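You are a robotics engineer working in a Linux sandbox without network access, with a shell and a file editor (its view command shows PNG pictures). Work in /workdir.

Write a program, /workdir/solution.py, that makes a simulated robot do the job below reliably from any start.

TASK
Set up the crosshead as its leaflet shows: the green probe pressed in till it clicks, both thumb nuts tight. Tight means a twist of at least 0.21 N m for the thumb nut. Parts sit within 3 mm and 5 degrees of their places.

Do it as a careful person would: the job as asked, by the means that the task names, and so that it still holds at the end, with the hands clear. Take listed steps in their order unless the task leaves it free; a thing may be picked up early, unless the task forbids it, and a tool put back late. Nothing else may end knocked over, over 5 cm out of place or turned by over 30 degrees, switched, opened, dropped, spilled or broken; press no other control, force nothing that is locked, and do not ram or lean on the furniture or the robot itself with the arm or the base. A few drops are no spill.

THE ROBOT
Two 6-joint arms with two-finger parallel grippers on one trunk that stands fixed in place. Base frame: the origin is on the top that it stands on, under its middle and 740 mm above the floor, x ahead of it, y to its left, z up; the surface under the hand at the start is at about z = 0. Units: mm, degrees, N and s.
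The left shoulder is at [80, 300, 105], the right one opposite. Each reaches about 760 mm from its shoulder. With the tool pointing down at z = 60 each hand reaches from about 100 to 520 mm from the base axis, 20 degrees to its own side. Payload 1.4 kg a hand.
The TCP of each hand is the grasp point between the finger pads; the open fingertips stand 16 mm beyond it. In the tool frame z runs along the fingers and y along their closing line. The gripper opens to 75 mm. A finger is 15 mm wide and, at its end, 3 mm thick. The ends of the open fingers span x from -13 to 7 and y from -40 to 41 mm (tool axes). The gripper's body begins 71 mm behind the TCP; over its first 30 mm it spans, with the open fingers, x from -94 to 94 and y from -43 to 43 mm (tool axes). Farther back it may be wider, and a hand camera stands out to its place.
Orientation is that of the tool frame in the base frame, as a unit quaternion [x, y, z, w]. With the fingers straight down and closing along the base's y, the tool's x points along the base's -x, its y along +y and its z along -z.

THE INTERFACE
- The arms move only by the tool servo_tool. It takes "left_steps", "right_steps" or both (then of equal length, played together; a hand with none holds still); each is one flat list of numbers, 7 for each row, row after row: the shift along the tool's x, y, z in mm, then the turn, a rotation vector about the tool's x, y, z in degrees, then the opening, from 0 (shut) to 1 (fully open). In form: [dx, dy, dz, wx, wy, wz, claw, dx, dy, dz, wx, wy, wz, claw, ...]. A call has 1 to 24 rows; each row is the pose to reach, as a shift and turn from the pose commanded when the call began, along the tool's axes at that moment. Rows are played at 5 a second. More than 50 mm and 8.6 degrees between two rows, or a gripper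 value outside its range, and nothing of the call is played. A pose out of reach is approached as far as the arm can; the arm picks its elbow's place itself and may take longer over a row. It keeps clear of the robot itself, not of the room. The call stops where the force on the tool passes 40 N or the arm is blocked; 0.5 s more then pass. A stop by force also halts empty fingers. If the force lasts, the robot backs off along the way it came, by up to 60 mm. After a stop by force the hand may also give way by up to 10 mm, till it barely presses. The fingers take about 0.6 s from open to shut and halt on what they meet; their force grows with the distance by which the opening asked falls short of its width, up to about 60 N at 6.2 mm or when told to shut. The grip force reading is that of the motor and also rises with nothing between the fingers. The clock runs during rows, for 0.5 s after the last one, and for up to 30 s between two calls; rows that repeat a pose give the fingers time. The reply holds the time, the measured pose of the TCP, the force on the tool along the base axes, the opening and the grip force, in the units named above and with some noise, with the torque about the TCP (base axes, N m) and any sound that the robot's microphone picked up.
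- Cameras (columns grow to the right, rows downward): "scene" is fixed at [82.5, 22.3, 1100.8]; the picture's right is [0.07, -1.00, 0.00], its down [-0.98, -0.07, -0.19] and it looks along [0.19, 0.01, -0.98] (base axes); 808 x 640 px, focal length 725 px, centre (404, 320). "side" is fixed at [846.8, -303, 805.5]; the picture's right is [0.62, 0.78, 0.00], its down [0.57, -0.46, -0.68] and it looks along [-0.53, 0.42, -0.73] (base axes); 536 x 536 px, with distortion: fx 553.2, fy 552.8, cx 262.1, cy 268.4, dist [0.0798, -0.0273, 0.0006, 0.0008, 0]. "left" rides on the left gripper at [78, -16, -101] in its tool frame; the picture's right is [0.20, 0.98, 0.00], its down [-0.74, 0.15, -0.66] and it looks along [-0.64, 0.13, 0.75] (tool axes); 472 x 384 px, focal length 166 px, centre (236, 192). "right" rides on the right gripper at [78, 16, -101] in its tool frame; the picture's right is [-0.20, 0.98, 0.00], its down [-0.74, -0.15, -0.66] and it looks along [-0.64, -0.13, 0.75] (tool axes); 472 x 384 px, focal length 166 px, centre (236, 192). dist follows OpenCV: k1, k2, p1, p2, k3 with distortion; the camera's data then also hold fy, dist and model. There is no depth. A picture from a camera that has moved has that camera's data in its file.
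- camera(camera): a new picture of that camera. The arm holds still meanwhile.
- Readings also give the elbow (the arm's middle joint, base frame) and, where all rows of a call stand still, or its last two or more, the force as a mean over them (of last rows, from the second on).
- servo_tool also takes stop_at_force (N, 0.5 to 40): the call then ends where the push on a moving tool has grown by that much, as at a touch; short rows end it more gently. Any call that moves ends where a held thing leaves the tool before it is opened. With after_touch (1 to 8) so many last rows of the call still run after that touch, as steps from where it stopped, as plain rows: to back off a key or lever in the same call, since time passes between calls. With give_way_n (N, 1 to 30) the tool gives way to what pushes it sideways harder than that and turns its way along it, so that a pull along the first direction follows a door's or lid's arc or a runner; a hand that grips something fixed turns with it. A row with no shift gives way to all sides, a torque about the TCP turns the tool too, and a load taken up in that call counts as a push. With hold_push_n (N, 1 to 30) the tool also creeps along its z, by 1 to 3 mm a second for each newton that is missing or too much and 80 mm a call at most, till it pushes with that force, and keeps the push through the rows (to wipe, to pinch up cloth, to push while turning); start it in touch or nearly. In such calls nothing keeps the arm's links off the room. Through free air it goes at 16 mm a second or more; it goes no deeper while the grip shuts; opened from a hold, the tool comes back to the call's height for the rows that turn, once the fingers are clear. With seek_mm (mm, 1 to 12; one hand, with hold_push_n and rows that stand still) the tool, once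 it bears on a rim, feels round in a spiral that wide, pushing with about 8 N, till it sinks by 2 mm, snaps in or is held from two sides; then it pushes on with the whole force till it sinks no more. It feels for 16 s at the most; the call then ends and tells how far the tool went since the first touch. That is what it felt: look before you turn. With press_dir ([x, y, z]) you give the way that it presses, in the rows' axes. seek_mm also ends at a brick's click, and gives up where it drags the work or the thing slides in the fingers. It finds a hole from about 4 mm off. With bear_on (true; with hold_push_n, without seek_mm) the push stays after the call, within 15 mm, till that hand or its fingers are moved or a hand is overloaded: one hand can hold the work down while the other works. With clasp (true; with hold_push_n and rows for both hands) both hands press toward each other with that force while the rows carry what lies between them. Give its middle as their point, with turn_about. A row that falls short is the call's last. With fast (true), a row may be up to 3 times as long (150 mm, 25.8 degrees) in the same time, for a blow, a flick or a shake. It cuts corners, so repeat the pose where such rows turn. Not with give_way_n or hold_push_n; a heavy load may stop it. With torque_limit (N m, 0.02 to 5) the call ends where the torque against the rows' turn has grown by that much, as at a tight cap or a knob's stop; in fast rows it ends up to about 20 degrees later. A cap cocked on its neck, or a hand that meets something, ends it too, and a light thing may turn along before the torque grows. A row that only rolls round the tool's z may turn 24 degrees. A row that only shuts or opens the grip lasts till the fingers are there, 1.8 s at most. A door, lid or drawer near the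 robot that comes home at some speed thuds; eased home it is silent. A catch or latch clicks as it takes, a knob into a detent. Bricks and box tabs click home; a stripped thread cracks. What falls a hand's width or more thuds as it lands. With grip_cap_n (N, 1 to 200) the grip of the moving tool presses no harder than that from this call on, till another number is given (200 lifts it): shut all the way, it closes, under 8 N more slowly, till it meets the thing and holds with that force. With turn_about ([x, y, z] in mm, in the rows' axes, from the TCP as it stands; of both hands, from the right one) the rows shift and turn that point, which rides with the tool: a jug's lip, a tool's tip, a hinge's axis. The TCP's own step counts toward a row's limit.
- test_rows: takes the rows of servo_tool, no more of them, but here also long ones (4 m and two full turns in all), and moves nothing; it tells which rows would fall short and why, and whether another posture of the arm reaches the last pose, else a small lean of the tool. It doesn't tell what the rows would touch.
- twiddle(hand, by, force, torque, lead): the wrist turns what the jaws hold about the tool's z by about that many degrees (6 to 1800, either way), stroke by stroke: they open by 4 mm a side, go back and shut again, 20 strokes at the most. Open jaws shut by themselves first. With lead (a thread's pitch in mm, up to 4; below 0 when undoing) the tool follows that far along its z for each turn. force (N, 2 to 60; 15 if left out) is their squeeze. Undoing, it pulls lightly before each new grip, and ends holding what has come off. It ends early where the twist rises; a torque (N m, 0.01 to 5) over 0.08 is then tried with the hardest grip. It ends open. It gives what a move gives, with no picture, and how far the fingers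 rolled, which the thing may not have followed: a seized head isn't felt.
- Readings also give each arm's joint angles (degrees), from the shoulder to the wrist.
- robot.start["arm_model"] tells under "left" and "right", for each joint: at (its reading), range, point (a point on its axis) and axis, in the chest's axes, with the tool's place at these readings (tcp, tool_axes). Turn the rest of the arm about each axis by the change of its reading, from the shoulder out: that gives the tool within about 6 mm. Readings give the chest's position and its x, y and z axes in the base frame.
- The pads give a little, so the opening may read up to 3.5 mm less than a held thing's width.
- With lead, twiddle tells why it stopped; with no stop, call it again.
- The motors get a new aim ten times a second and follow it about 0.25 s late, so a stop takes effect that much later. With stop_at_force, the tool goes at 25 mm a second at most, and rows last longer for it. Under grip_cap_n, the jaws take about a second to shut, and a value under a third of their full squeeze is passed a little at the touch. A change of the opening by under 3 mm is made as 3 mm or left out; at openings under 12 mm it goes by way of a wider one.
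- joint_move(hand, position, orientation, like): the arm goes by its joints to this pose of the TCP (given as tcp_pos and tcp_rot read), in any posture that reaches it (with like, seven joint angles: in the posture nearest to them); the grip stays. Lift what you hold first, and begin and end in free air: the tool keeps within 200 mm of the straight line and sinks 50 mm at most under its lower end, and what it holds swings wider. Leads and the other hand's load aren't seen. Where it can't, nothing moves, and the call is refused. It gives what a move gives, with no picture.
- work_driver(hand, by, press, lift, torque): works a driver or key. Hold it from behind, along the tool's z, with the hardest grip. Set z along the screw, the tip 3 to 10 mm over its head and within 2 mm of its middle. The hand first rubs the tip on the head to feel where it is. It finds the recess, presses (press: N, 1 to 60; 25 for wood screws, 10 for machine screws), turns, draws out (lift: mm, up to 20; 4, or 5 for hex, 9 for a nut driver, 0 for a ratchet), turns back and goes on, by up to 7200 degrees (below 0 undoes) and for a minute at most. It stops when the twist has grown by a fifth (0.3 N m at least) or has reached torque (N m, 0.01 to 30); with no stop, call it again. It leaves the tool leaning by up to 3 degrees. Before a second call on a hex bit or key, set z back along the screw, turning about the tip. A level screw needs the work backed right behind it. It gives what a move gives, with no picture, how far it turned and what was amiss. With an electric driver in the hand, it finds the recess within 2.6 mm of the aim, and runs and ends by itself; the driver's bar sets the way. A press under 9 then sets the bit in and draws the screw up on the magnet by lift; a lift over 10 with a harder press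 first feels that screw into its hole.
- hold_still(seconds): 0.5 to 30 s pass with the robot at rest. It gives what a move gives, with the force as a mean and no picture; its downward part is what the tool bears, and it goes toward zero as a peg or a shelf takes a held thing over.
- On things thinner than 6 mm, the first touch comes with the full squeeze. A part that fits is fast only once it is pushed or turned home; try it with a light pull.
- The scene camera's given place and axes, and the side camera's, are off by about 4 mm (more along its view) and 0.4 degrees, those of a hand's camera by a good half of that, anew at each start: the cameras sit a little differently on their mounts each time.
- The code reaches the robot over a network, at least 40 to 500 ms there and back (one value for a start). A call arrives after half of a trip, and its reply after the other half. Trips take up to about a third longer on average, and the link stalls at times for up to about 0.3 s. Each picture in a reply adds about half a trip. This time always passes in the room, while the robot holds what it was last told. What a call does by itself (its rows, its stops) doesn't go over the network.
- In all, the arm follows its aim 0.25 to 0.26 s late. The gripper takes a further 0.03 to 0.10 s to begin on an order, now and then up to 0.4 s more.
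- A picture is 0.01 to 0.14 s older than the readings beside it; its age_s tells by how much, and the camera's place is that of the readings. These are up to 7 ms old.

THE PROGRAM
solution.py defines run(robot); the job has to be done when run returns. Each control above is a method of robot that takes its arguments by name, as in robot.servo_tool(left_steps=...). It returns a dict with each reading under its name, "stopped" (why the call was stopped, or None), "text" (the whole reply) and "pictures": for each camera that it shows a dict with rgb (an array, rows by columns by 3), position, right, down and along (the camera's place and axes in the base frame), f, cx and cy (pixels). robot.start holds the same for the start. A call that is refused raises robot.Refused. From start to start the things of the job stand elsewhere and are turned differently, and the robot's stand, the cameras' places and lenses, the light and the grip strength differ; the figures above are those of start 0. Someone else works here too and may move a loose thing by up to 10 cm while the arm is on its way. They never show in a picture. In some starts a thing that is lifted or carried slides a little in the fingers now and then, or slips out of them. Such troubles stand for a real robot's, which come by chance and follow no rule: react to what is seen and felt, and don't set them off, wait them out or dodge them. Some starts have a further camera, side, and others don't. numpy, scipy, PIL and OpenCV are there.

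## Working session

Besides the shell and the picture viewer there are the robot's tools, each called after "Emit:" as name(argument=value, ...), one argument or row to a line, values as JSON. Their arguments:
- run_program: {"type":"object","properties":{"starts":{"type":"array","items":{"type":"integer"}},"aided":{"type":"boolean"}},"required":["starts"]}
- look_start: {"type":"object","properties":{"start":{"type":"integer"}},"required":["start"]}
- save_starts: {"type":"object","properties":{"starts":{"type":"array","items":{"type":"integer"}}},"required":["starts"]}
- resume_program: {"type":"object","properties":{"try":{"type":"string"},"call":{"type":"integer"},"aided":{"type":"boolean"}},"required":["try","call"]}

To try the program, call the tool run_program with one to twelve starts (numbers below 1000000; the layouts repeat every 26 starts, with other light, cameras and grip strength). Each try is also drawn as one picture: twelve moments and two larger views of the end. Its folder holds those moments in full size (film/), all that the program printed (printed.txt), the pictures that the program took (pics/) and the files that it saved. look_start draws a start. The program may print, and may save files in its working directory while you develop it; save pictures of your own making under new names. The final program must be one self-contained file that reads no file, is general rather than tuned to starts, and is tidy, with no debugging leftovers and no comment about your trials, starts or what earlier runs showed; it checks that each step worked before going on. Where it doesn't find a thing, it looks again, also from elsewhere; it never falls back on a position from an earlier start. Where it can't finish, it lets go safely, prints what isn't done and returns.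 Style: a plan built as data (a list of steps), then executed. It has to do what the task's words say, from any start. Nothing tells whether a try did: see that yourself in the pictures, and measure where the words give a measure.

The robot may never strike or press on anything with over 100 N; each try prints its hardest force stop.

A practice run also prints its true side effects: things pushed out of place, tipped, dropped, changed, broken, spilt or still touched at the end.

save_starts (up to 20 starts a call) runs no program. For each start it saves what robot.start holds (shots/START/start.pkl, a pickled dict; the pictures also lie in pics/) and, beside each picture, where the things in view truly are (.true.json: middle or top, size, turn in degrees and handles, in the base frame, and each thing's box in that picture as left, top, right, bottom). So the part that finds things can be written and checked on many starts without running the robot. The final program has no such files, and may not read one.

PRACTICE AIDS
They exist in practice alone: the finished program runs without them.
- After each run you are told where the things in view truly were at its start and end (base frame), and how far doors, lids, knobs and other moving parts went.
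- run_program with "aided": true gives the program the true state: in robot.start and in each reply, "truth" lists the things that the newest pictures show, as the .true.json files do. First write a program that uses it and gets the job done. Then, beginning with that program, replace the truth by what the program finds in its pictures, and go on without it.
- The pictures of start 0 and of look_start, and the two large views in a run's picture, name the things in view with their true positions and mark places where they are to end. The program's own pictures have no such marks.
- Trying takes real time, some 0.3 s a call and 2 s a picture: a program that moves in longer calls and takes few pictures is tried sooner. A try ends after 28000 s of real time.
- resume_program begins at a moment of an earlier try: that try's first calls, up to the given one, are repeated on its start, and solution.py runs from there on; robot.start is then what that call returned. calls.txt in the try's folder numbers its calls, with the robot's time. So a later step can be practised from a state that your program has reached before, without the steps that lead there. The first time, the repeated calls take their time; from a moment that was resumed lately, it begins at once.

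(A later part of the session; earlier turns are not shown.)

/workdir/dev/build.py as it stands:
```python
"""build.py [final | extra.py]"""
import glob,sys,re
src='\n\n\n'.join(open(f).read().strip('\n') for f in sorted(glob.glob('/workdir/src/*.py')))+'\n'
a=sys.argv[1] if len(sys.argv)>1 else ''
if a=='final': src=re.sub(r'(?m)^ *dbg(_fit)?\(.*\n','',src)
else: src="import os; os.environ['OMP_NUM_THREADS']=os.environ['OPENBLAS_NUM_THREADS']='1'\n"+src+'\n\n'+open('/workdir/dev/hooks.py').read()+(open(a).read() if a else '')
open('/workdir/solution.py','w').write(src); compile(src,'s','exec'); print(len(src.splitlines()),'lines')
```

```bash
cd /workdir; cp -r src src_044; python dev/build.py; sed -n 265,410p src/i_job.py
```

```text
2171 lines
        """Whether the hand's camera has a free view of a thing, for many postures."""
        cameras, top = arm.forward(q) @ arm.mount, thing.place + 10 * UP
        x, y, z = (inverse(cameras) @ np.r_[thing.place, 1]).T[:3]
        rays = top + np.linspace(0.05, 1, 30)[:, None] * (cameras[:, None, :3, 3] - top)
        free = clearance(np.concatenate([rays, 0 * rays[..., :1]], -1), self.known("leaflet", "block", "rack")) > 3
        return (y > -0.9 * z) & (np.abs(x) < z) & (free | (thing.place[2] > 15)), y < -0.25 * z

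    def close_in(self, arm, thing, aim, opening, rise):
        """Brings the hand over a part, looking from a little way off and from there; aim() is its pose at the part."""
        self.clear_way(arm)
        landmark, span = Thing(thing.kind, thing.shape, level(thing.T)), 45 if self.doubted(thing) else 26
        offsets = [radius * side + up * UP for up in (95, 75, 55) for radius in (70, 40) for side in spokes(8)]
        postures = arm.posture(pose(p=np.array(offsets)) @ aim())
        postures = postures[(arm.chain.slack(postures) > 3) & (arm.chain.self_gap(postures) > 25)]
        free, off_fingers = self.in_sight(arm, postures, thing)
        sighted = False
        for q in postures[free & off_fingers & (clearance(arm.spheres(postures, OPENING), self.things) > 22)][:3]:
            self.move(arm, q, OPENING)
            if sighted := self.sight(arm, thing, landmark, span):
                break
        self.travel(arm, raised(aim(), rise), opening)
        if sighted and self.in_sight(arm, arm.q[None], thing)[0].all():
            self.sight(arm, thing, landmark, 7)
        elif not sighted and not self.sight(arm, thing, landmark, span):
            raise Trouble(f"the {thing.kind} is hidden from the hand's camera")

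    def check_grip(self, arm, view, floor=None):
        """Sees how the part lies in the fingers; `floor` is the height that its foot rests on, if it does."""
        T, shape, ray = arm.pose @ arm.grip, arm.held.shape, unit(arm.foot - view.T[:3, 3])
        view.hiders, others = [(Jaws(GRIPS[arm.held.kind][0] + 3), arm.pose)], self.solids(arm.held)
        pivot, spread = pose(T[:3, :3], carry(arm.pose, (TIP - 3) * UP)), np.array([2.5, 0.7, 1, 0.5, 0.7, 0.5])
        if floor is not None and ray[2] < -0.3:
            pivot = T = shifted(T, ray * np.clip((floor - arm.foot[2]) / ray[2], -6, 6))
            spread = np.array([3, 0.7, 0.1, 0.5, 1, 0.5])
        fit = search_shape(view, shape, T, spread, shifts(T, 3.2, 0.8), pivot=pivot, others=others)
        dbg_fit("grip " + arm.held.kind, view, shape, fit, others)
        if fit.agreement < 0.6 and floor is None:
            slides = np.array([pivot @ twist((x, 0, z, 0, turn, 0)) @ inverse(pivot) @ T
                               for x, z, turn in lattice(range(-8, 9), range(-9, 10), range(-24, 25, 4))])
            slid = search_shape(view, shape, T, np.array([4, 1, 4, 1, 10, 1]), slides, tries=5, pivot=pivot, others=others)
            dbg_fit("slid " + arm.held.kind, view, shape, slid, others)
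            fit = slid if slid.agreement > max(fit.agreement + 0.22, 0.65) else fit
        arm.grip = inverse(arm.pose) @ (fit.T if fit.agreement > 0.45 else T)

    def inspect(self, arm, seat, expected):
        """How well the part shows over its seat, and how high."""
        view, block = self.see_block(arm, learn=False)
        shape, frame, hiders = SHAPES[seat.kind], seat.frame(block), self.solids(self.seated[seat])
        fits = [fit_shape(view, shape, raised(frame, height), np.array([0.4, 0.4, 1.5, 0.3, 0.3, 0.5]), others=hiders)
                for height in np.arange(expected % 3, seat.entry + 3, 3.0)]
        heights = np.array([fit.T[2, 3] - frame[2, 3] for fit in fits])
        best = np.argmax([fit.agreement for fit in fits] - 0.12 * (np.abs(heights - expected) > 3))
        dbg_fit("inspect " + seat.kind, view, shape, fits[best], hiders)
        dbg("verified", seat.kind, fits[best].agreement, fits[best].count, heights[best] - expected, [f.agreement for f in fits])
        return fits[best].agreement, heights[best]

    def confirm(self, arm, seat, expected):
        """How high over its seat the part stands, seen from elsewhere if need be. A part that is gone is loose again."""
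        (agreement, height), visited = self.inspect(arm, seat, expected), [arm.q]
        while agreement < 0.5 and len(visited) < 4:
            options = self.viewpoints(arm, seat.frame(self.block.T)[:3, 3] + 15 * UP, (110, 150))
            options = options[norm(options[:, None] - visited, axis=-1).min(1) > 40]
            if not len(options):
                break
            steepness = -(arm.forward(options) @ arm.mount)[:, 2, 2]
            visited.append(options[np.argmin(norm(options - arm.q, axis=1) - 150 * steepness)])
            self.move(arm, visited[-1], OPENING)
            agreement, height = max((agreement, height), self.inspect(arm, seat, expected))
        if agreement < 0.38:
            self.things.remove(self.seated.pop(seat))
            raise Trouble(f"the {seat.kind} is not in its seat")
        return height if agreement >= 0.5 else expected

    # ------------------------------------------------------------ choosing holds

    def best_hold(self, things, seat, fine):
        """The best way to take one of some like parts and, if a seat is given, to bring it there."""
        kind, step, options = things[0].kind, 5.0 if fine else 10.0, []
        flat_out = not seat and any(lying(t.T) for t in things)
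        width, (holds, awkward) = GRIPS[kind][0], grips(kind, fine, bool(seat), flat_out)
        banks = BANKS if fine and not seat and kind != "probe" else (0,)
        for arm in self.arms:
            puts = [Site(arm, stances(Thing(kind, SHAPES[kind], raised(seat.frame(self.block.T), seat.rest)), step), holds,
                         width + 8, seat.rise - seat.rest, self.others(*things * (len(things) == 1)))] if seat else []
            for thing in things:
                take = Site(arm, stances(thing, step, banks), holds, width + 16, lift_height(thing), self.others(thing))
                options.append((arm, thing, [take, *puts]))
        for _ in range(60):
            totals = np.array([awkward + sum(site.costs.min(1) for site in sites) for _, _, sites in options])
            best, grip = np.unravel_index(totals.argmin(), totals.shape)
            if np.isinf(totals[best, grip]):
                break
            arm, thing, sites = options[best]
            stands = [site.stance(grip) for site in sites]
            if all(stand is not None for stand in stands):
                return Hold(totals[best, grip], arm, thing, holds[grip], *stands)
        return None

    def choose(self, things, seat=None):
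        hold = self.best_hold(things, seat, fine=False)
        return hold if hold and hold.cost < EASY else self.best_hold(things, seat, fine=True)

    def free_places(self, thing):
        """Bare places on the table; the roomy ones near the block come first."""
        places = lattice(range(130, 560, 30), range(-540, 541, 30), [0])
        view, bare = self.table
        ring = places[:, None] + circles(0, 0, thing.shape.radius, thing.shape.radius + 20)
        places = places[sample(bare, view.project(ring)).min(1) > 0.6]
        room = distance(places + 5 * UP, self.others(thing)) - thing.shape.radius
        order = np.argsort(norm(places - self.block.place, axis=1) - 3 * np.minimum(room, 80))
        return places[order[room[order] > 25]]

    # ------------------------------------------------------------ taking and placing

    def take(self, hold):
        arm, thing = hold.arm, hold.thing
        width, rise = GRIPS[thing.kind][0], lift_height(thing)
        dbg("hold", thing.kind, arm.side, hold.cost, "tilt", round(np.degrees(np.arctan2(hold.grip[0, 2], -hold.grip[2, 2]))), carry(hold.grip, TIP * UP), *[round(bearing(s[:, 1]) - 90) for s in (hold.take, hold.put) if s is not None], "bank", hold.take[2, 1])
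        stance = inverse(thing.T) @ hold.take
        self.handled.add(thing.kind)
        self.close_in(arm, thing, lambda: holding(thing.T @ stance, hold.grip), width + 16, rise)
        T = holding(thing.T @ stance, hold.grip)
        arm.settle(raised(T, rise - 6), tolerance=1.5)
        arm.line(raised(T, 4), 6)
        arm.settle(T, tolerance=1)
        dbg("at grasp", untwist(inverse(T) @ arm.pose), arm.force)
        arm.set_opening(0, grip_cap_n=200)
        dbg("shut", arm.width, arm.reply[arm.side + "_finger_force"], untwist(inverse(T) @ arm.pose), arm.force)
        if not width - 4.5 < arm.width < width + 1.5:
            raise Trouble(f"the fingers missed the {thing.kind}")
        grip = inverse(arm.pose) @ thing.T @ stance
        arm.held, arm.grip = thing, shifted(grip, (0, -carry(grip, GRIPS[thing.kind][1] * UP)[1], 0))
        arm.line(raised(arm.pose, rise), 8)
        self.check_grip(arm, arm.look())

    def let_go(self, arm, kind, rise):
        arm.held = None
        arm.set_opening(GRIPS[kind][0] + 8)
        arm.withdraw(rise)

    def set_down(self, arm, seat=None):
        """Stands the held part on a free place, if a seat is given on one from where it goes there with ease."""
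        thing, rise = arm.held, lift_height(arm.held)
        places = thing.place[None] if thing.kind == "probe" and not lying(thing.T) else self.free_places(thing)
        places = places[norm(places - arm.chain.base, axis=1) < 690][:60]
        banked = lattice(BANKS[:3], BANKS, [0])
```

Emit:
run_program(
  starts=[132,135,136,138,139,144,148,149,131,141,146,153],
  aided=true,
)

```text
start 132: the program ran to its end; ended at 1141 s after 857 calls; force stops 0; side effects: none; picture: runs/044_start132/film.png
truly, at the start (base frame, mm): flow sleeve middle [362.0, 373.0, 20.0], turned 159.0 degrees; brass guider middle [363.0, 286.0, 22.0], turned -138.0 degrees; melt ring middle [194.0, 58.0, 8.0], turned 44.0 degrees; die carrier middle [205.0, 326.0, 11.0], turned 148.0 degrees; nosed die middle [535.0, 462.0, 13.0], turned 108.0 degrees; clamp plate middle [289.0, -123.0, 5.0], turned -60.0 degrees; thrust collar middle [184.0, 239.0, 5.0], turned -128.0 degrees; thrust collar middle [354.0, -240.0, 5.0], turned -92.0 degrees; cartridge heater middle [478.0, 157.0, 29.0], turned 68.0 degrees; cartridge heater middle [88.0, -59.0, 29.0], turned -16.0 degrees; cartridge heater middle [509.0, 102.0, 29.0], turned 97.0 degrees; cartridge heater middle [521.0, 52.0, 29.0], turned 78.0 degrees; thumb nut middle [387.0, -94.0, 7.0], turned 106.0 degrees; thumb nut middle [400.0, 14.0, 7.0], turned -133.0 degrees; heat probe middle [470.0, -5.0, 45.0], turned -90.0 degrees; die polish tin middle [680.0, -405.0, 18.0], turned -42.0 degrees
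truly, at the end (base frame, mm): flow sleeve middle [325.0, 125.0, 60.0], turned 49.0 degrees; brass guider middle [325.0, 125.0, 90.0], turned 132.0 degrees; melt ring middle [324.0, 126.0, 88.0], turned 75.0 degrees; die carrier middle [324.0, 126.0, 101.0], turned 177.0 degrees; nosed die middle [325.0, 126.0, 117.0], turned 28.0 degrees; clamp plate middle [325.0, 126.0, 126.0], turned -90.0 degrees; thrust collar middle [325.0, 83.0, 135.0], turned -60.0 degrees; thrust collar middle [326.0, 166.0, 136.0], turned -61.0 degrees; cartridge heater middle [365.0, 165.0, 61.0], turned 112.0 degrees; cartridge heater middle [365.0, 85.0, 61.0], turned -46.0 degrees; cartridge heater middle [285.0, 165.0, 61.0], turned 134.0 degrees; cartridge heater middle [285.0, 85.0, 61.0], turned 77.0 degrees; thumb nut middle [325.0, 167.0, 147.0], turned -109.0 degrees; thumb nut middle [325.0, 83.0, 146.0], turned 82.0 degrees; heat probe middle [283.0, 125.0, 69.0], turned -50.0 degrees
The crosshead is set up.

start 135: the program ran to its end; ended at 1268 s after 951 calls; force stops 0; side effects: none; picture: runs/044_start135/film.png
truly, at the start (base frame, mm): flow sleeve middle [579.0, 511.0, 20.0], turned 124.0 degrees; brass guider middle [398.0, 458.0, 22.0], turned -34.0 degrees; melt ring middle [483.0, 266.0, 8.0], turned 30.0 degrees; die carrier middle [399.0, 358.0, 11.0], turned 118.0 degrees; nosed die middle [511.0, 378.0, 13.0], turned -68.0 degrees; clamp plate middle [211.0, 345.0, 5.0], turned 138.0 degrees; thrust collar middle [159.0, 74.0, 5.0], turned -143.0 degrees; thrust collar middle [464.0, 182.0, 5.0], turned -147.0 degrees; cartridge heater middle [173.0, 161.0, 29.0], turned 29.0 degrees; cartridge heater middle [267.0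, -211.0, 29.0], turned -126.0 degrees; cartridge heater middle [283.0, -120.0, 29.0], turned 137.0 degrees; cartridge heater middle [250.0, 91.0, 29.0], turned 158.0 degrees; thumb nut middle [149.0, -225.0, 7.0], turned 67.0 degrees; thumb nut middle [184.0, 225.0, 7.0], turned 139.0 degrees; heat probe middle [329.0, 18.0, 45.0], turned -135.0 degrees; copper paste tin middle [293.0, -357.0, 30.0], turned -97.0 degrees
truly, at the end (base frame, mm): flow sleeve middle [318.0, 212.0, 60.0], turned 120.0 degrees; brass guider middle [318.0, 212.0, 90.0], turned -9.0 degrees; melt ring middle [318.0, 213.0, 88.0], turned 75.0 degrees; die carrier middle [318.0, 213.0, 101.0], turned 132.0 degrees; nosed die middle [318.0, 213.0, 117.0], turned -63.0 degrees; clamp plate middle [318.0, 212.0, 126.0], turned -136.0 degrees; thrust collar middle [348.0, 241.0, 136.0], turned -122.0 degrees; thrust collar middle [288.0, 182.0, 135.0], turned 148.0 degrees; cartridge heater middle [318.0, 155.0, 61.0], turned -6.0 degrees; cartridge heater middle [262.0, 212.0, 61.0], turned -120.0 degrees; cartridge heater middle [319.0, 269.0, 61.0], turned 142.0 degrees; cartridge heater middle [375.0, 212.0, 61.0], turned -177.0 degrees; thumb nut middle [348.0, 242.0, 147.0], turned -120.0 degrees; thumb nut middle [288.0, 182.0, 146.0], turned -139.0 degrees; heat probe middle [288.0, 242.0, 69.0], turned -127.0 degrees
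The crosshead is set up.

start 136: the program ran to its end; ended at 1658 s after 1091 calls; force stops 0; side effects: none; picture: runs/044_start136/film.png
truly, at the start (base frame, mm): flow sleeve middle [278.0, -59.0, 20.0], turned 22.0 degrees; brass guider middle [164.0, -105.0, 22.0], turned -130.0 degrees; melt ring middle [413.0, -1.0, 8.0], turned 141.0 degrees; die carrier middle [379.0, 172.0, 11.0], turned 48.0 degrees; nosed die middle [346.0, 58.0, 13.0], turned 62.0 degrees; clamp plate middle [259.0, -361.0, 5.0], turned 22.0 degrees; thrust collar middle [386.0, -341.0, 5.0], turned -93.0 degrees; thrust collar middle [497.0, -43.0, 5.0], turned -73.0 degrees; cartridge heater middle [462.0, -250.0, 29.0], turned -135.0 degrees; cartridge heater middle [487.0, -122.0, 29.0], turned -105.0 degrees; cartridge heater middle [660.0, -359.0, 29.0], turned -143.0 degrees; cartridge heater middle [386.0, -406.0, 29.0], turned 83.0 degrees; thumb nut middle [759.0, -179.0, 7.0], turned -142.0 degrees; thumb nut middle [719.0, -416.0, 7.0], turned 29.0 degrees; heat probe middle [548.0, -166.0, 45.0], turned -45.0 degrees; tooling clipboard middle [244.0, 392.0, 6.0], turned -38.0 degrees
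truly, at the end (base frame, mm): flow sleeve middle [353.0, -177.0, 60.0], turned -73.0 degrees; brass guider middle [353.0, -176.0, 90.0], turned 129.0 degrees; melt ring middle [353.0, -176.0, 88.0], turned 77.0 degrees; die carrier middle [352.0, -176.0, 101.0], turned 17.0 degrees; nosed die middle [353.0, -176.0, 117.0], turned -2.0 degrees; clamp plate middle [353.0, -176.0, 126.0], turned -45.0 degrees; thrust collar middle [325.0, -147.0, 136.0], turned -56.0 degrees; thrust collar middle [384.0, -207.0, 135.0], turned -80.0 degrees; cartridge heater middle [410.0, -177.0, 61.0], turned -131.0 degrees; cartridge heater middle [297.0, -177.0, 61.0], turned -49.0 degrees; cartridge heater middle [354.0, -234.0, 61.0], turned -88.0 degrees; cartridge heater middle [354.0, -120.0, 61.0], turned 170.0 degrees; thumb nut middle [383.0, -207.0, 146.0], turned 100.0 degrees; thumb nut middle [324.0, -147.0, 147.0], turned -155.0 degrees; heat probe middle [324.0, -207.0, 69.0], turned -20.0 degrees
The crosshead is set up.

start 138: the program ran to its end; ended at 1194 s after 876 calls; force stops 0; side effects: none; picture: runs/044_start138/film.png
truly, at the start (base frame, mm): flow sleeve middle [248.0, 555.0, 20.0], turned -74.0 degrees; brass guider middle [210.0, 346.0, 22.0], turned 109.0 degrees; melt ring middle [292.0, 425.0, 8.0], turned -56.0 degrees; die carrier middle [429.0, 377.0, 11.0], turned -83.0 degrees; nosed die middle [511.0, 430.0, 13.0], turned -15.0 degrees; clamp plate middle [298.0, -120.0, 5.0], turned -110.0 degrees; thrust collar middle [357.0, 89.0, 5.0], turned 27.0 degrees; thrust collar middle [166.0, 280.0, 5.0], turned 177.0 degrees; cartridge heater middle [535.0, 190.0, 29.0], turned 136.0 degrees; cartridge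 heater middle [400.0, 105.0, 29.0], turned 62.0 degrees; cartridge heater middle [291.0, 100.0, 29.0], turned -96.0 degrees; cartridge heater middle [248.0, 60.0, 29.0], turned -34.0 degrees; thumb nut middle [310.0, 352.0, 7.0], turned -62.0 degrees; thumb nut middle [448.0, 156.0, 7.0], turned -103.0 degrees; heat probe middle [470.0, 95.0, 45.0], turned -90.0 degrees; crosshead leaflet middle [664.0, 197.0, 133.0], turned -89.0 degrees
truly, at the end (base frame, mm): flow sleeve middle [325.0, 225.0, 60.0], turned 147.0 degrees; brass guider middle [325.0, 225.0, 90.0], turned -30.0 degrees; melt ring middle [325.0, 225.0, 88.0], turned -165.0 degrees; die carrier middle [324.0, 225.0, 101.0], turned -162.0 degrees; nosed die middle [325.0, 225.0, 117.0], turned -95.0 degrees; clamp plate middle [325.0, 226.0, 126.0], turned -91.0 degrees; thrust collar middle [325.0, 267.0, 136.0], turned 51.0 degrees; thrust collar middle [325.0, 183.0, 135.0], turned -122.0 degrees; cartridge heater middle [285.0, 185.0, 61.0], turned 136.0 degrees; cartridge heater middle [285.0, 265.0, 61.0], turned 33.0 degrees; cartridge heater middle [365.0, 185.0, 61.0], turned -76.0 degrees; cartridge heater middle [365.0, 265.0, 61.0], turned 36.0 degrees; thumb nut middle [325.0, 267.0, 147.0], turned 52.0 degrees; thumb nut middle [325.0, 183.0, 146.0], turned 143.0 degrees; heat probe middle [283.0, 225.0, 69.0], turned -70.0 degrees
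The crosshead is set up.

start 139: the program ran to its end; ended at 1454 s after 1124 calls; force stops 0; side effects: none; picture: runs/044_start139/film.png
truly, at the start (base frame, mm): flow sleeve middle [300.0, 284.0, 20.0], turned 17.0 degrees; brass guider middle [165.0, 278.0, 22.0], turned -13.0 degrees; melt ring middle [487.0, 237.0, 8.0], turned -67.0 degrees; die carrier middle [187.0, 367.0, 11.0], turned 101.0 degrees; nosed die middle [332.0, 460.0, 13.0], turned -120.0 degrees; clamp plate middle [293.0, -29.0, 5.0], turned 166.0 degrees; thrust collar middle [414.0, -272.0, 5.0], turned -7.0 degrees; thrust collar middle [580.0, -61.0, 5.0], turned -75.0 degrees; cartridge heater middle [443.0, 98.0, 29.0], turned 3.0 degrees; cartridge heater middle [571.0, -160.0, 29.0], turned -6.0 degrees; cartridge heater middle [575.0, -112.0, 29.0], turned 162.0 degrees; cartridge heater middle [528.0, 51.0, 29.0], turned -7.0 degrees; thumb nut middle [468.0, 142.0, 7.0], turned -64.0 degrees; thumb nut middle [135.0, -41.0, 7.0], turned -26.0 degrees; heat probe middle [470.0, -5.0, 45.0], turned -90.0 degrees; crosshead leaflet middle [664.0, 184.0, 133.0], turned -93.0 degrees
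truly, at the end (base frame, mm): flow sleeve middle [325.0, 125.0, 60.0], turned -92.0 degrees; brass guider middle [325.0, 126.0, 90.0], turned -132.0 degrees; melt ring middle [325.0, 126.0, 88.0], turned -127.0 degrees; die carrier middle [325.0, 126.0, 101.0], turned 121.0 degrees; nosed die middle [325.0, 126.0, 117.0], turned 151.0 degrees; clamp plate middle [325.0, 125.0, 126.0], turned -91.0 degrees; thrust collar middle [326.0, 167.0, 136.0], turned -7.0 degrees; thrust collar middle [325.0, 83.0, 135.0], turned -121.0 degrees; cartridge heater middle [365.0, 165.0, 61.0], turned 63.0 degrees; cartridge heater middle [285.0, 165.0, 61.0], turned -36.0 degrees; cartridge heater middle [285.0, 85.0, 61.0], turned 171.0 degrees; cartridge heater middle [365.0, 85.0, 61.0], turned 77.0 degrees; thumb nut middle [325.0, 83.0, 146.0], turned 108.0 degrees; thumb nut middle [325.0, 167.0, 147.0], turned 123.0 degrees; heat probe middle [283.0, 125.0, 69.0], turned -48.0 degrees
The crosshead is set up.

start 144: the program ran to its end; ended at 1382 s after 1008 calls; force stops 0; side effects: none; picture: runs/044_start144/film.png
truly, at the start (base frame, mm): flow sleeve middle [295.0, -17.0, 20.0], turned 119.0 degrees; brass guider middle [432.0, -279.0, 22.0], turned 151.0 degrees; melt ring middle [415.0, -56.0, 8.0], turned 131.0 degrees; die carrier middle [175.0, -89.0, 11.0], turned 118.0 degrees; nosed die middle [275.0, 85.0, 13.0], turned -7.0 degrees; clamp plate middle [188.0, -228.0, 5.0], turned -141.0 degrees; thrust collar middle [462.0, -423.0, 5.0], turned 121.0 degrees; thrust collar middle [559.0, -103.0, 5.0], turned 36.0 degrees; cartridge heater middle [482.0, -263.0, 29.0], turned 32.0 degrees; cartridge heater middle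 [350.0, -311.0, 29.0], turned -4.0 degrees; cartridge heater middle [567.0, -364.0, 29.0], turned 95.0 degrees; cartridge heater middle [765.0, -161.0, 29.0], turned 108.0 degrees; thumb nut middle [463.0, -107.0, 7.0], turned 41.0 degrees; thumb nut middle [616.0, -143.0, 7.0], turned -91.0 degrees; heat probe middle [548.0, -166.0, 45.0], turned -45.0 degrees; tooling clipboard middle [244.0, 392.0, 6.0], turned -38.0 degrees
truly, at the end (base frame, mm): flow sleeve middle [353.0, -177.0, 60.0], turned 24.0 degrees; brass guider middle [354.0, -177.0, 90.0], turned 96.0 degrees; melt ring middle [354.0, -177.0, 88.0], turned 7.0 degrees; die carrier middle [353.0, -176.0, 101.0], turned 33.0 degrees; nosed die middle [353.0, -177.0, 117.0], turned -83.0 degrees; clamp plate middle [353.0, -176.0, 126.0], turned -45.0 degrees; thrust collar middle [325.0, -147.0, 136.0], turned -131.0 degrees; thrust collar middle [384.0, -206.0, 135.0], turned -9.0 degrees; cartridge heater middle [410.0, -177.0, 61.0], turned 57.0 degrees; cartridge heater middle [354.0, -120.0, 61.0], turned 61.0 degrees; cartridge heater middle [297.0, -177.0, 61.0], turned 140.0 degrees; cartridge heater middle [353.0, -233.0, 61.0], turned -134.0 degrees; thumb nut middle [324.0, -147.0, 147.0], turned -151.0 degrees; thumb nut middle [383.0, -207.0, 146.0], turned 68.0 degrees; heat probe middle [324.0, -206.0, 69.0], turned -8.0 degrees
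The crosshead is set up.

start 148: the program ran to its end; ended at 1466 s after 626 calls; force stops 0; side effects: none; picture: runs/044_start148/film.png
truly, at the start (base frame, mm): flow sleeve middle [152.0, 72.0, 20.0], turned 133.0 degrees; brass guider middle [482.0, -45.0, 22.0], turned 157.0 degrees; melt ring middle [176.0, -43.0, 8.0], turned 8.0 degrees; die carrier middle [431.0, 38.0, 11.0], turned -169.0 degrees; nosed die middle [583.0, 110.0, 13.0], turned 9.0 degrees; clamp plate middle [160.0, -194.0, 5.0], turned 68.0 degrees; thrust collar middle [243.0, -340.0, 5.0], turned 119.0 degrees; thrust collar middle [529.0, -199.0, 5.0], turned 89.0 degrees; cartridge heater middle [290.0, -495.0, 29.0], turned 15.0 degrees; cartridge heater middle [392.0, -338.0, 29.0], turned 173.0 degrees; cartridge heater middle [114.0, -136.0, 7.0], turned -178.0 degrees; cartridge heater middle [611.0, -468.0, 29.0], turned 24.0 degrees; thumb nut middle [437.0, -200.0, 7.0], turned 87.0 degrees; thumb nut middle [519.0, -296.0, 7.0], turned 8.0 degrees; heat probe middle [470.0, -305.0, 45.0], turned -90.0 degrees; tooling clipboard middle [650.0, 305.0, 6.0], turned -83.0 degrees
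truly, at the end (base frame, mm): flow sleeve middle [325.0, -175.0, 60.0], turned 142.0 degrees; melt ring middle [324.0, -175.0, 88.0], turned 18.0 degrees; die carrier middle [324.0, -174.0, 101.0], turned -138.0 degrees; nosed die middle [324.0, -174.0, 117.0], turned -61.0 degrees; clamp plate middle [160.0, -194.0, 5.0], turned 68.0 degrees; thrust collar middle [243.0, -340.0, 5.0], turned 119.0 degrees; thrust collar middle [529.0, -199.0, 5.0], turned 89.0 degrees; cartridge heater middle [365.0, -135.0, 61.0], turned 71.0 degrees; cartridge heater middle [365.0, -215.0, 61.0], turned 164.0 degrees; cartridge heater middle [195.0, 26.0, 7.0], turned 68.0 degrees; cartridge heater middle [285.0, -135.0, 61.0], turned 45.0 degrees; thumb nut middle [437.0, -200.0, 7.0], turned 87.0 degrees; thumb nut middle [519.0, -296.0, 7.0], turned 8.0 degrees; heat probe middle [470.0, -305.0, 45.0], turned -90.0 degrees
Stopped: the heater is out of reach. Not done: fit the heater, fit the probe, press the probe in, fit the plate, fit the collar, fit the collar, fit the nut, run the nut down, fit the nut, run the nut down, tighten the nut, tighten the nut, tighten the nut, clear the hands.

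start 149: the program ran to its end; ended at 1274 s after 953 calls; force stops 0; side effects: none; picture: runs/044_start149/film.png
truly, at the start (base frame, mm): flow sleeve middle [277.0, 608.0, 20.0], turned 95.0 degrees; brass guider middle [441.0, 282.0, 22.0], turned -78.0 degrees; melt ring middle [414.0, 410.0, 8.0], turned 46.0 degrees; die carrier middle [184.0, 351.0, 11.0], turned -156.0 degrees; nosed die middle [431.0, 495.0, 13.0], turned -80.0 degrees; clamp plate middle [318.0, 23.0, 5.0], turned 21.0 degrees; thrust collar middle [327.0, -120.0, 5.0], turned 97.0 degrees; thrust collar middle [480.0, 209.0, 5.0], turned 140.0 degrees; cartridge heater middle [499.0, -130.0, 29.0], turned -94.0 degrees; cartridge heater middle [408.0, 67.0, 29.0], turned -56.0 degrees; cartridge heater middle [226.0, 19.0, 29.0], turned 116.0 degrees; cartridge heater middle [439.0, 194.0, 29.0], turned 98.0 degrees; thumb nut middle [682.0, 22.0, 7.0], turned -31.0 degrees; thumb nut middle [565.0, -14.0, 7.0], turned -114.0 degrees; heat probe middle [470.0, 95.0, 45.0], turned -90.0 degrees; crosshead leaflet middle [653.0, 283.0, 133.0], turned -93.0 degrees
truly, at the end (base frame, mm): flow sleeve middle [325.0, 225.0, 60.0], turned -55.0 degrees; brass guider middle [325.0, 225.0, 90.0], turned 171.0 degrees; melt ring middle [324.0, 225.0, 88.0], turned -55.0 degrees; die carrier middle [324.0, 226.0, 101.0], turned -117.0 degrees; nosed die middle [325.0, 225.0, 117.0], turned -170.0 degrees; clamp plate middle [325.0, 225.0, 126.0], turned -91.0 degrees; thrust collar middle [326.0, 267.0, 136.0], turned 147.0 degrees; thrust collar middle [324.0, 183.0, 135.0], turned 81.0 degrees; cartridge heater middle [285.0, 265.0, 61.0], turned -24.0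 degrees; cartridge heater middle [364.0, 185.0, 61.0], turned -46.0 degrees; cartridge heater middle [364.0, 265.0, 61.0], turned -165.0 degrees; cartridge heater middle [285.0, 185.0, 61.0], turned -21.0 degrees; thumb nut middle [325.0, 183.0, 146.0], turned -165.0 degrees; thumb nut middle [325.0, 267.0, 147.0], turned 88.0 degrees; heat probe middle [283.0, 225.0, 69.0], turned -59.0 degrees
The crosshead is set up.

start 131: the program ran to its end; ended at 1368 s after 1012 calls; force stops 0; side effects: none; picture: runs/044_start131/film.png
truly, at the start (base frame, mm): flow sleeve middle [488.0, 87.0, 20.0], turned 98.0 degrees; brass guider middle [169.0, 221.0, 22.0], turned 98.0 degrees; melt ring middle [482.0, 192.0, 8.0], turned 86.0 degrees; die carrier middle [404.0, 273.0, 11.0], turned -112.0 degrees; nosed die middle [452.0, 419.0, 13.0], turned 93.0 degrees; clamp plate middle [370.0, -29.0, 5.0], turned 26.0 degrees; thrust collar middle [209.0, -64.0, 5.0], turned 8.0 degrees; thrust collar middle [329.0, -263.0, 5.0], turned -31.0 degrees; cartridge heater middle [318.0, -167.0, 29.0], turned 149.0 degrees; cartridge heater middle [501.0, -10.0, 29.0], turned 106.0 degrees; cartridge heater middle [540.0, -47.0, 29.0], turned -94.0 degrees; cartridge heater middle [372.0, -157.0, 29.0], turned -88.0 degrees; thumb nut middle [151.0, 105.0, 7.0], turned -90.0 degrees; thumb nut middle [210.0, -119.0, 7.0], turned -153.0 degrees; heat probe middle [470.0, -5.0, 45.0], turned -90.0 degrees; crosshead leaflet middle [675.0, 164.0, 133.0], turned -91.0 degrees
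truly, at the end (base frame, mm): flow sleeve middle [325.0, 125.0, 60.0], turned 38.0 degrees; brass guider middle [325.0, 125.0, 90.0], turned 10.0 degrees; melt ring middle [324.0, 125.0, 88.0], turned 16.0 degrees; die carrier middle [324.0, 126.0, 101.0], turned 178.0 degrees; nosed die middle [324.0, 125.0, 117.0], turned 14.0 degrees; clamp plate middle [325.0, 125.0, 126.0], turned 90.0 degrees; thrust collar middle [326.0, 167.0, 136.0], turned 47.0 degrees; thrust collar middle [325.0, 83.0, 135.0], turned 9.0 degrees; cartridge heater middle [365.0, 165.0, 61.0], turned 165.0 degrees; cartridge heater middle [285.0, 85.0, 61.0], turned 134.0 degrees; cartridge heater middle [285.0, 165.0, 61.0], turned -73.0 degrees; cartridge heater middle [365.0, 85.0, 61.0], turned -74.0 degrees; thumb nut middle [325.0, 83.0, 146.0], turned 94.0 degrees; thumb nut middle [325.0, 167.0, 147.0], turned 2.0 degrees; heat probe middle [283.0, 125.0, 69.0], turned -49.0 degrees
The crosshead is set up.

start 141: the program ran to its end; ended at 1341 s after 1046 calls; force stops 0; side effects: none; picture: runs/044_start141/film.png
truly, at the start (base frame, mm): flow sleeve middle [391.0, 186.0, 20.0], turned 139.0 degrees; brass guider middle [474.0, 91.0, 22.0], turned -105.0 degrees; melt ring middle [419.0, 15.0, 8.0], turned -139.0 degrees; die carrier middle [320.0, 53.0, 11.0], turned 53.0 degrees; nosed die middle [161.0, 125.0, 13.0], turned 88.0 degrees; clamp plate middle [307.0, -335.0, 5.0], turned -29.0 degrees; thrust collar middle [144.0, -106.0, 5.0], turned -18.0 degrees; thrust collar middle [619.0, -392.0, 5.0], turned 127.0 degrees; cartridge heater middle [314.0, -441.0, 29.0], turned 56.0 degrees; cartridge heater middle [542.0, -325.0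, 29.0], turned -92.0 degrees; cartridge heater middle [196.0, -165.0, 29.0], turned 82.0 degrees; cartridge heater middle [408.0, -400.0, 29.0], turned 142.0 degrees; thumb nut middle [509.0, -254.0, 7.0], turned -163.0 degrees; thumb nut middle [259.0, -442.0, 7.0], turned 95.0 degrees; heat probe middle [470.0, -305.0, 45.0], turned -90.0 degrees; tooling clipboard middle [650.0, 305.0, 6.0], turned -83.0 degrees
truly, at the end (base frame, mm): flow sleeve middle [325.0, -175.0, 60.0], turned -171.0 degrees; brass guider middle [324.0, -175.0, 90.0], turned -6.0 degrees; melt ring middle [324.0, -175.0, 88.0], turned -94.0 degrees; die carrier middle [324.0, -174.0, 101.0], turned 72.0 degrees; nosed die middle [324.0, -175.0, 117.0], turned 77.0 degrees; clamp plate middle [325.0, -175.0, 126.0], turned 89.0 degrees; thrust collar middle [326.0, -133.0, 135.0], turned -105.0 degrees; thrust collar middle [324.0, -217.0, 135.0], turned 60.0 degrees; cartridge heater middle [365.0, -135.0, 61.0], turned 106.0 degrees; cartridge heater middle [285.0, -215.0, 61.0], turned -86.0 degrees; cartridge heater middle [365.0, -215.0, 61.0], turned 31.0 degrees; cartridge heater middle [285.0, -135.0, 61.0], turned 152.0 degrees; thumb nut middle [325.0, -217.0, 146.0], turned -58.0 degrees; thumb nut middle [325.0, -133.0, 147.0], turned 175.0 degrees; heat probe middle [283.0, -175.0, 69.0], turned -91.0 degrees
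The crosshead is set up.

start 146: the program ran to its end; ended at 1179 s after 837 calls; force stops 0; side effects: none; picture: runs/044_start146/film.png
truly, at the start (base frame, mm): flow sleeve middle [273.0, 301.0, 20.0], turned -73.0 degrees; brass guider middle [347.0, 344.0, 22.0], turned 81.0 degrees; melt ring middle [456.0, 112.0, 8.0], turned 178.0 degrees; die carrier middle [213.0, 389.0, 11.0], turned 49.0 degrees; nosed die middle [492.0, 238.0, 13.0], turned 168.0 degrees; clamp plate middle [100.0, 3.0, 5.0], turned -107.0 degrees; thrust collar middle [430.0, 253.0, 5.0], turned -86.0 degrees; thrust collar middle [385.0, -94.0, 5.0], turned 69.0 degrees; cartridge heater middle [301.0, 32.0, 29.0], turned -76.0 degrees; cartridge heater middle [531.0, -179.0, 29.0], turned 66.0 degrees; cartridge heater middle [196.0, 22.0, 29.0], turned 174.0 degrees; cartridge heater middle [474.0, 32.0, 29.0], turned -135.0 degrees; thumb nut middle [276.0, -103.0, 7.0], turned 67.0 degrees; thumb nut middle [288.0, -23.0, 7.0], turned 93.0 degrees; heat probe middle [470.0, -5.0, 45.0], turned -90.0 degrees; crosshead leaflet middle [678.0, 203.0, 133.0], turned -89.0 degrees
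truly, at the end (base frame, mm): flow sleeve middle [325.0, 125.0, 60.0], turned -173.0 degrees; brass guider middle [325.0, 125.0, 90.0], turned -17.0 degrees; melt ring middle [324.0, 125.0, 88.0], turned 87.0 degrees; die carrier middle [325.0, 125.0, 101.0], turned -82.0 degrees; nosed die middle [325.0, 125.0, 117.0], turned 117.0 degrees; clamp plate middle [325.0, 124.0, 126.0], turned -91.0 degrees; thrust collar middle [326.0, 167.0, 136.0], turned -105.0 degrees; thrust collar middle [325.0, 83.0, 135.0], turned 72.0 degrees; cartridge heater middle [365.0, 85.0, 61.0], turned -16.0 degrees; cartridge heater middle [286.0, 85.0, 61.0], turned 75.0 degrees; cartridge heater middle [365.0, 165.0, 61.0], turned -101.0 degrees; cartridge heater middle [285.0, 165.0, 61.0], turned -55.0 degrees; thumb nut middle [325.0, 83.0, 147.0], turned -64.0 degrees; thumb nut middle [325.0, 167.0, 147.0], turned -154.0 degrees; heat probe middle [283.0, 125.0, 69.0], turned -47.0 degrees
The crosshead is set up.

start 153: the program ran to its end; ended at 1451 s after 956 calls; force stops 0; side effects: none; picture: runs/044_start153/film.png
truly, at the start (base frame, mm): flow sleeve middle [425.0, 484.0, 20.0], turned -93.0 degrees; brass guider middle [229.0, 472.0, 22.0], turned 106.0 degrees; melt ring middle [300.0, 386.0, 8.0], turned -94.0 degrees; die carrier middle [401.0, 394.0, 11.0], turned 53.0 degrees; nosed die middle [288.0, 452.0, 13.0], turned 127.0 degrees; clamp plate middle [196.0, 99.0, 5.0], turned 74.0 degrees; thrust collar middle [444.0, 168.0, 5.0], turned 8.0 degrees; thrust collar middle [442.0, 233.0, 5.0], turned -138.0 degrees; cartridge heater middle [407.0, 63.0, 29.0], turned 62.0 degrees; cartridge heater middle [511.0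, -160.0, 29.0], turned -64.0 degrees; cartridge heater middle [303.0, 9.0, 29.0], turned -99.0 degrees; cartridge heater middle [342.0, -123.0, 29.0], turned -92.0 degrees; thumb nut middle [348.0, -57.0, 7.0], turned 159.0 degrees; thumb nut middle [562.0, -29.0, 7.0], turned -138.0 degrees; heat probe middle [470.0, 95.0, 45.0], turned -90.0 degrees; crosshead leaflet middle [651.0, 275.0, 133.0], turned -82.0 degrees
truly, at the end (base frame, mm): flow sleeve middle [325.0, 225.0, 60.0], turned 153.0 degrees; brass guider middle [325.0, 226.0, 90.0], turned -33.0 degrees; melt ring middle [325.0, 226.0, 88.0], turned 167.0 degrees; die carrier middle [325.0, 226.0, 101.0], turned -37.0 degrees; nosed die middle [325.0, 226.0, 117.0], turned 37.0 degrees; clamp plate middle [325.0, 225.0, 126.0], turned 89.0 degrees; thrust collar middle [326.0, 267.0, 136.0], turned 78.0 degrees; thrust collar middle [325.0, 184.0, 135.0], turned -59.0 degrees; cartridge heater middle [365.0, 185.0, 61.0], turned 72.0 degrees; cartridge heater middle [285.0, 185.0, 61.0], turned -44.0 degrees; cartridge heater middle [365.0, 265.0, 61.0], turned -29.0 degrees; cartridge heater middle [285.0, 265.0, 61.0], turned -24.0 degrees; thumb nut middle [325.0, 267.0, 147.0], turned -62.0 degrees; thumb nut middle [325.0, 183.0, 146.0], turned 46.0 degrees; heat probe middle [283.0, 225.0, 69.0], turned -59.0 degrees
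The crosshead is set up.
```

```bash
cd /workdir; for r in runs/044_*; do echo == $r; grep -E "TROUBLE|STOPPED|rake|unsteady" $r/log.txt | cut -c1-170 | head -30; done
```

```text
== runs/044_start131
113 t161 TROUBLE the carrier is not where it was seen
321 t488 TROUBLE the heater is hidden from the hand's camera
== runs/044_start132
== runs/044_start135
== runs/044_start136
550 t729 rake right 75.62 -170.45 -174.91 [ 0.86  0.22 -0.46] [0.4  0.28 0.87]
566 t781 rake right 73.57 180.00 -159.21 [ 0.83  0.14 -0.54] [0.44 0.42 0.79]
583 t837 rake right 43.93 -150.00 -153.48 [ 0.81  0.13 -0.57] [0.48 0.43 0.77]
600 t888 rake right 53.66 180.00 -157.88 [ 0.84  0.06 -0.54] [0.36 0.67 0.65]
617 t944 rake right 43.64 180.00 -159.98 [ 0.79 -0.01 -0.61] [0.48 0.64 0.61]
633 t996 rake right 30.85 -150.00 -176.73 [ 0.73 -0.08 -0.68] [0.67 0.27 0.69]
644 t1025 TROUBLE the right hand was held back
650 t1040 rake right 34.12 -150.00 -149.67 [ 0.79 -0.01 -0.61] [0.32 0.86 0.4 ]
669 t1092 rake right 27.00 150.00 148.34 [ 0.73 -0.22 -0.64] [0.48 0.84 0.26]
695 t1163 STOPPED stopped in row 3 (right hand): the held thing left the tool; the commanded pose is now the measured one
695 t1163 TROUBLE the nut slipped out of the fingers
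== runs/044_start138
== runs/044_start139
9 t31 unsteady [-2.24 -0.04  1.27]
38 t83 TROUBLE the sleeve is not where it was seen
98 t174 TROUBLE the left arm fell short: it was held back
224 t353 unsteady [-3.05 -0.14  1.13]
226 t354 unsteady [-2.84 -0.5   0.9 ]
228 t356 unsteady [-2.94 -0.5   0.9 ]
231 t358 unsteady [-2.42 -0.35  0.95]
233 t360 unsteady [-2.53 -0.31  0.99]
235 t361 unsteady [-2.53 -0.31  0.99]
246 t373 unsteady [-2.58 -0.28  1.09]
252 t379 unsteady [-2.7  -0.58  1.16]
254 t380 unsteady [-2.7  -0.68  1.26]
256 t381 unsteady [-2.6  -0.68  1.26]
451 t634 unsteady [-2.18  1.19  1.13]
== runs/044_start141
5 t23 STOPPED stopped in row 22 (left hand): the arm was blocked; the commanded pose is now the measured one
88 t164 unsteady [0.77 0.13 2.48]
== runs/044_start144
431 t491 rake left 18.98 90.00 115.00 [-0.01 -0.74 -0.68] [ 0.99  0.1  -0.13]
== runs/044_start146
== runs/044_start148
23 t64 unsteady [2.05 0.06 2.32]
50 t120 unsteady [0.1  3.33 0.66]
60 t133 unsteady [-0.24  2.55  0.53]
295 t510 STOPPED stopped in row 4 (left hand): the held thing left the tool; the commanded pose is now the measured one
295 t510 TROUBLE the heater slipped out of the fingers
305 t546 TROUBLE the heater is not where it was seen
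320 t560 rake left 15.84 120.00 120.00 [-0.35 -0.74 -0.57] [ 0.85  0.   -0.53]
372 t712 unsteady [-2.18  2.2   0.4 ]
374 t714 unsteady [-1.78  2.18  0.77]
376 t716 unsteady [-1.78  2.18  0.77]
377 t718 TROUBLE the heater is not where it was seen
388 t751 TROUBLE the heater is not where it was seen
428 t863 TROUBLE the heater is not where it was seen
468 t971 rake left 37.18 150.00 150.00 [ 0.48 -0.47 -0.74] [-0.53  0.51 -0.68]
473 t1007 TROUBLE the heater is not where it was seen
496 t1078 TROUBLE the heater is not where it was seen
542 t1204 TROUBLE the heater is not where it was seen
582 t1311 TROUBLE the heater is out of reach
622 t1434 TROUBLE the heater is out of reach
== runs/044_start149
13 t46 unsteady [1.01 2.18 1.24]
15 t47 unsteady [0.63 2.29 0.98]
21 t56 unsteady [0.11 3.1  1.38]
23 t57 unsteady [-0.03  2.85  1.32]
25 t58 unsteady [-0.03  2.95  1.32]
32 t68 unsteady [0.35 2.21 1.14]
34 t69 unsteady [0.25 2.3  1.19]
36 t70 unsteady [0.25 2.2  1.19]
569 t724 rake right 27.14 -120.00 -95.00 [ 0.73  0.32 -0.61] [0.28 0.67 0.69]
602 t807 TROUBLE the right hand was held back
== runs/044_start153
36 t89 TROUBLE the sleeve is not where it was seen
```

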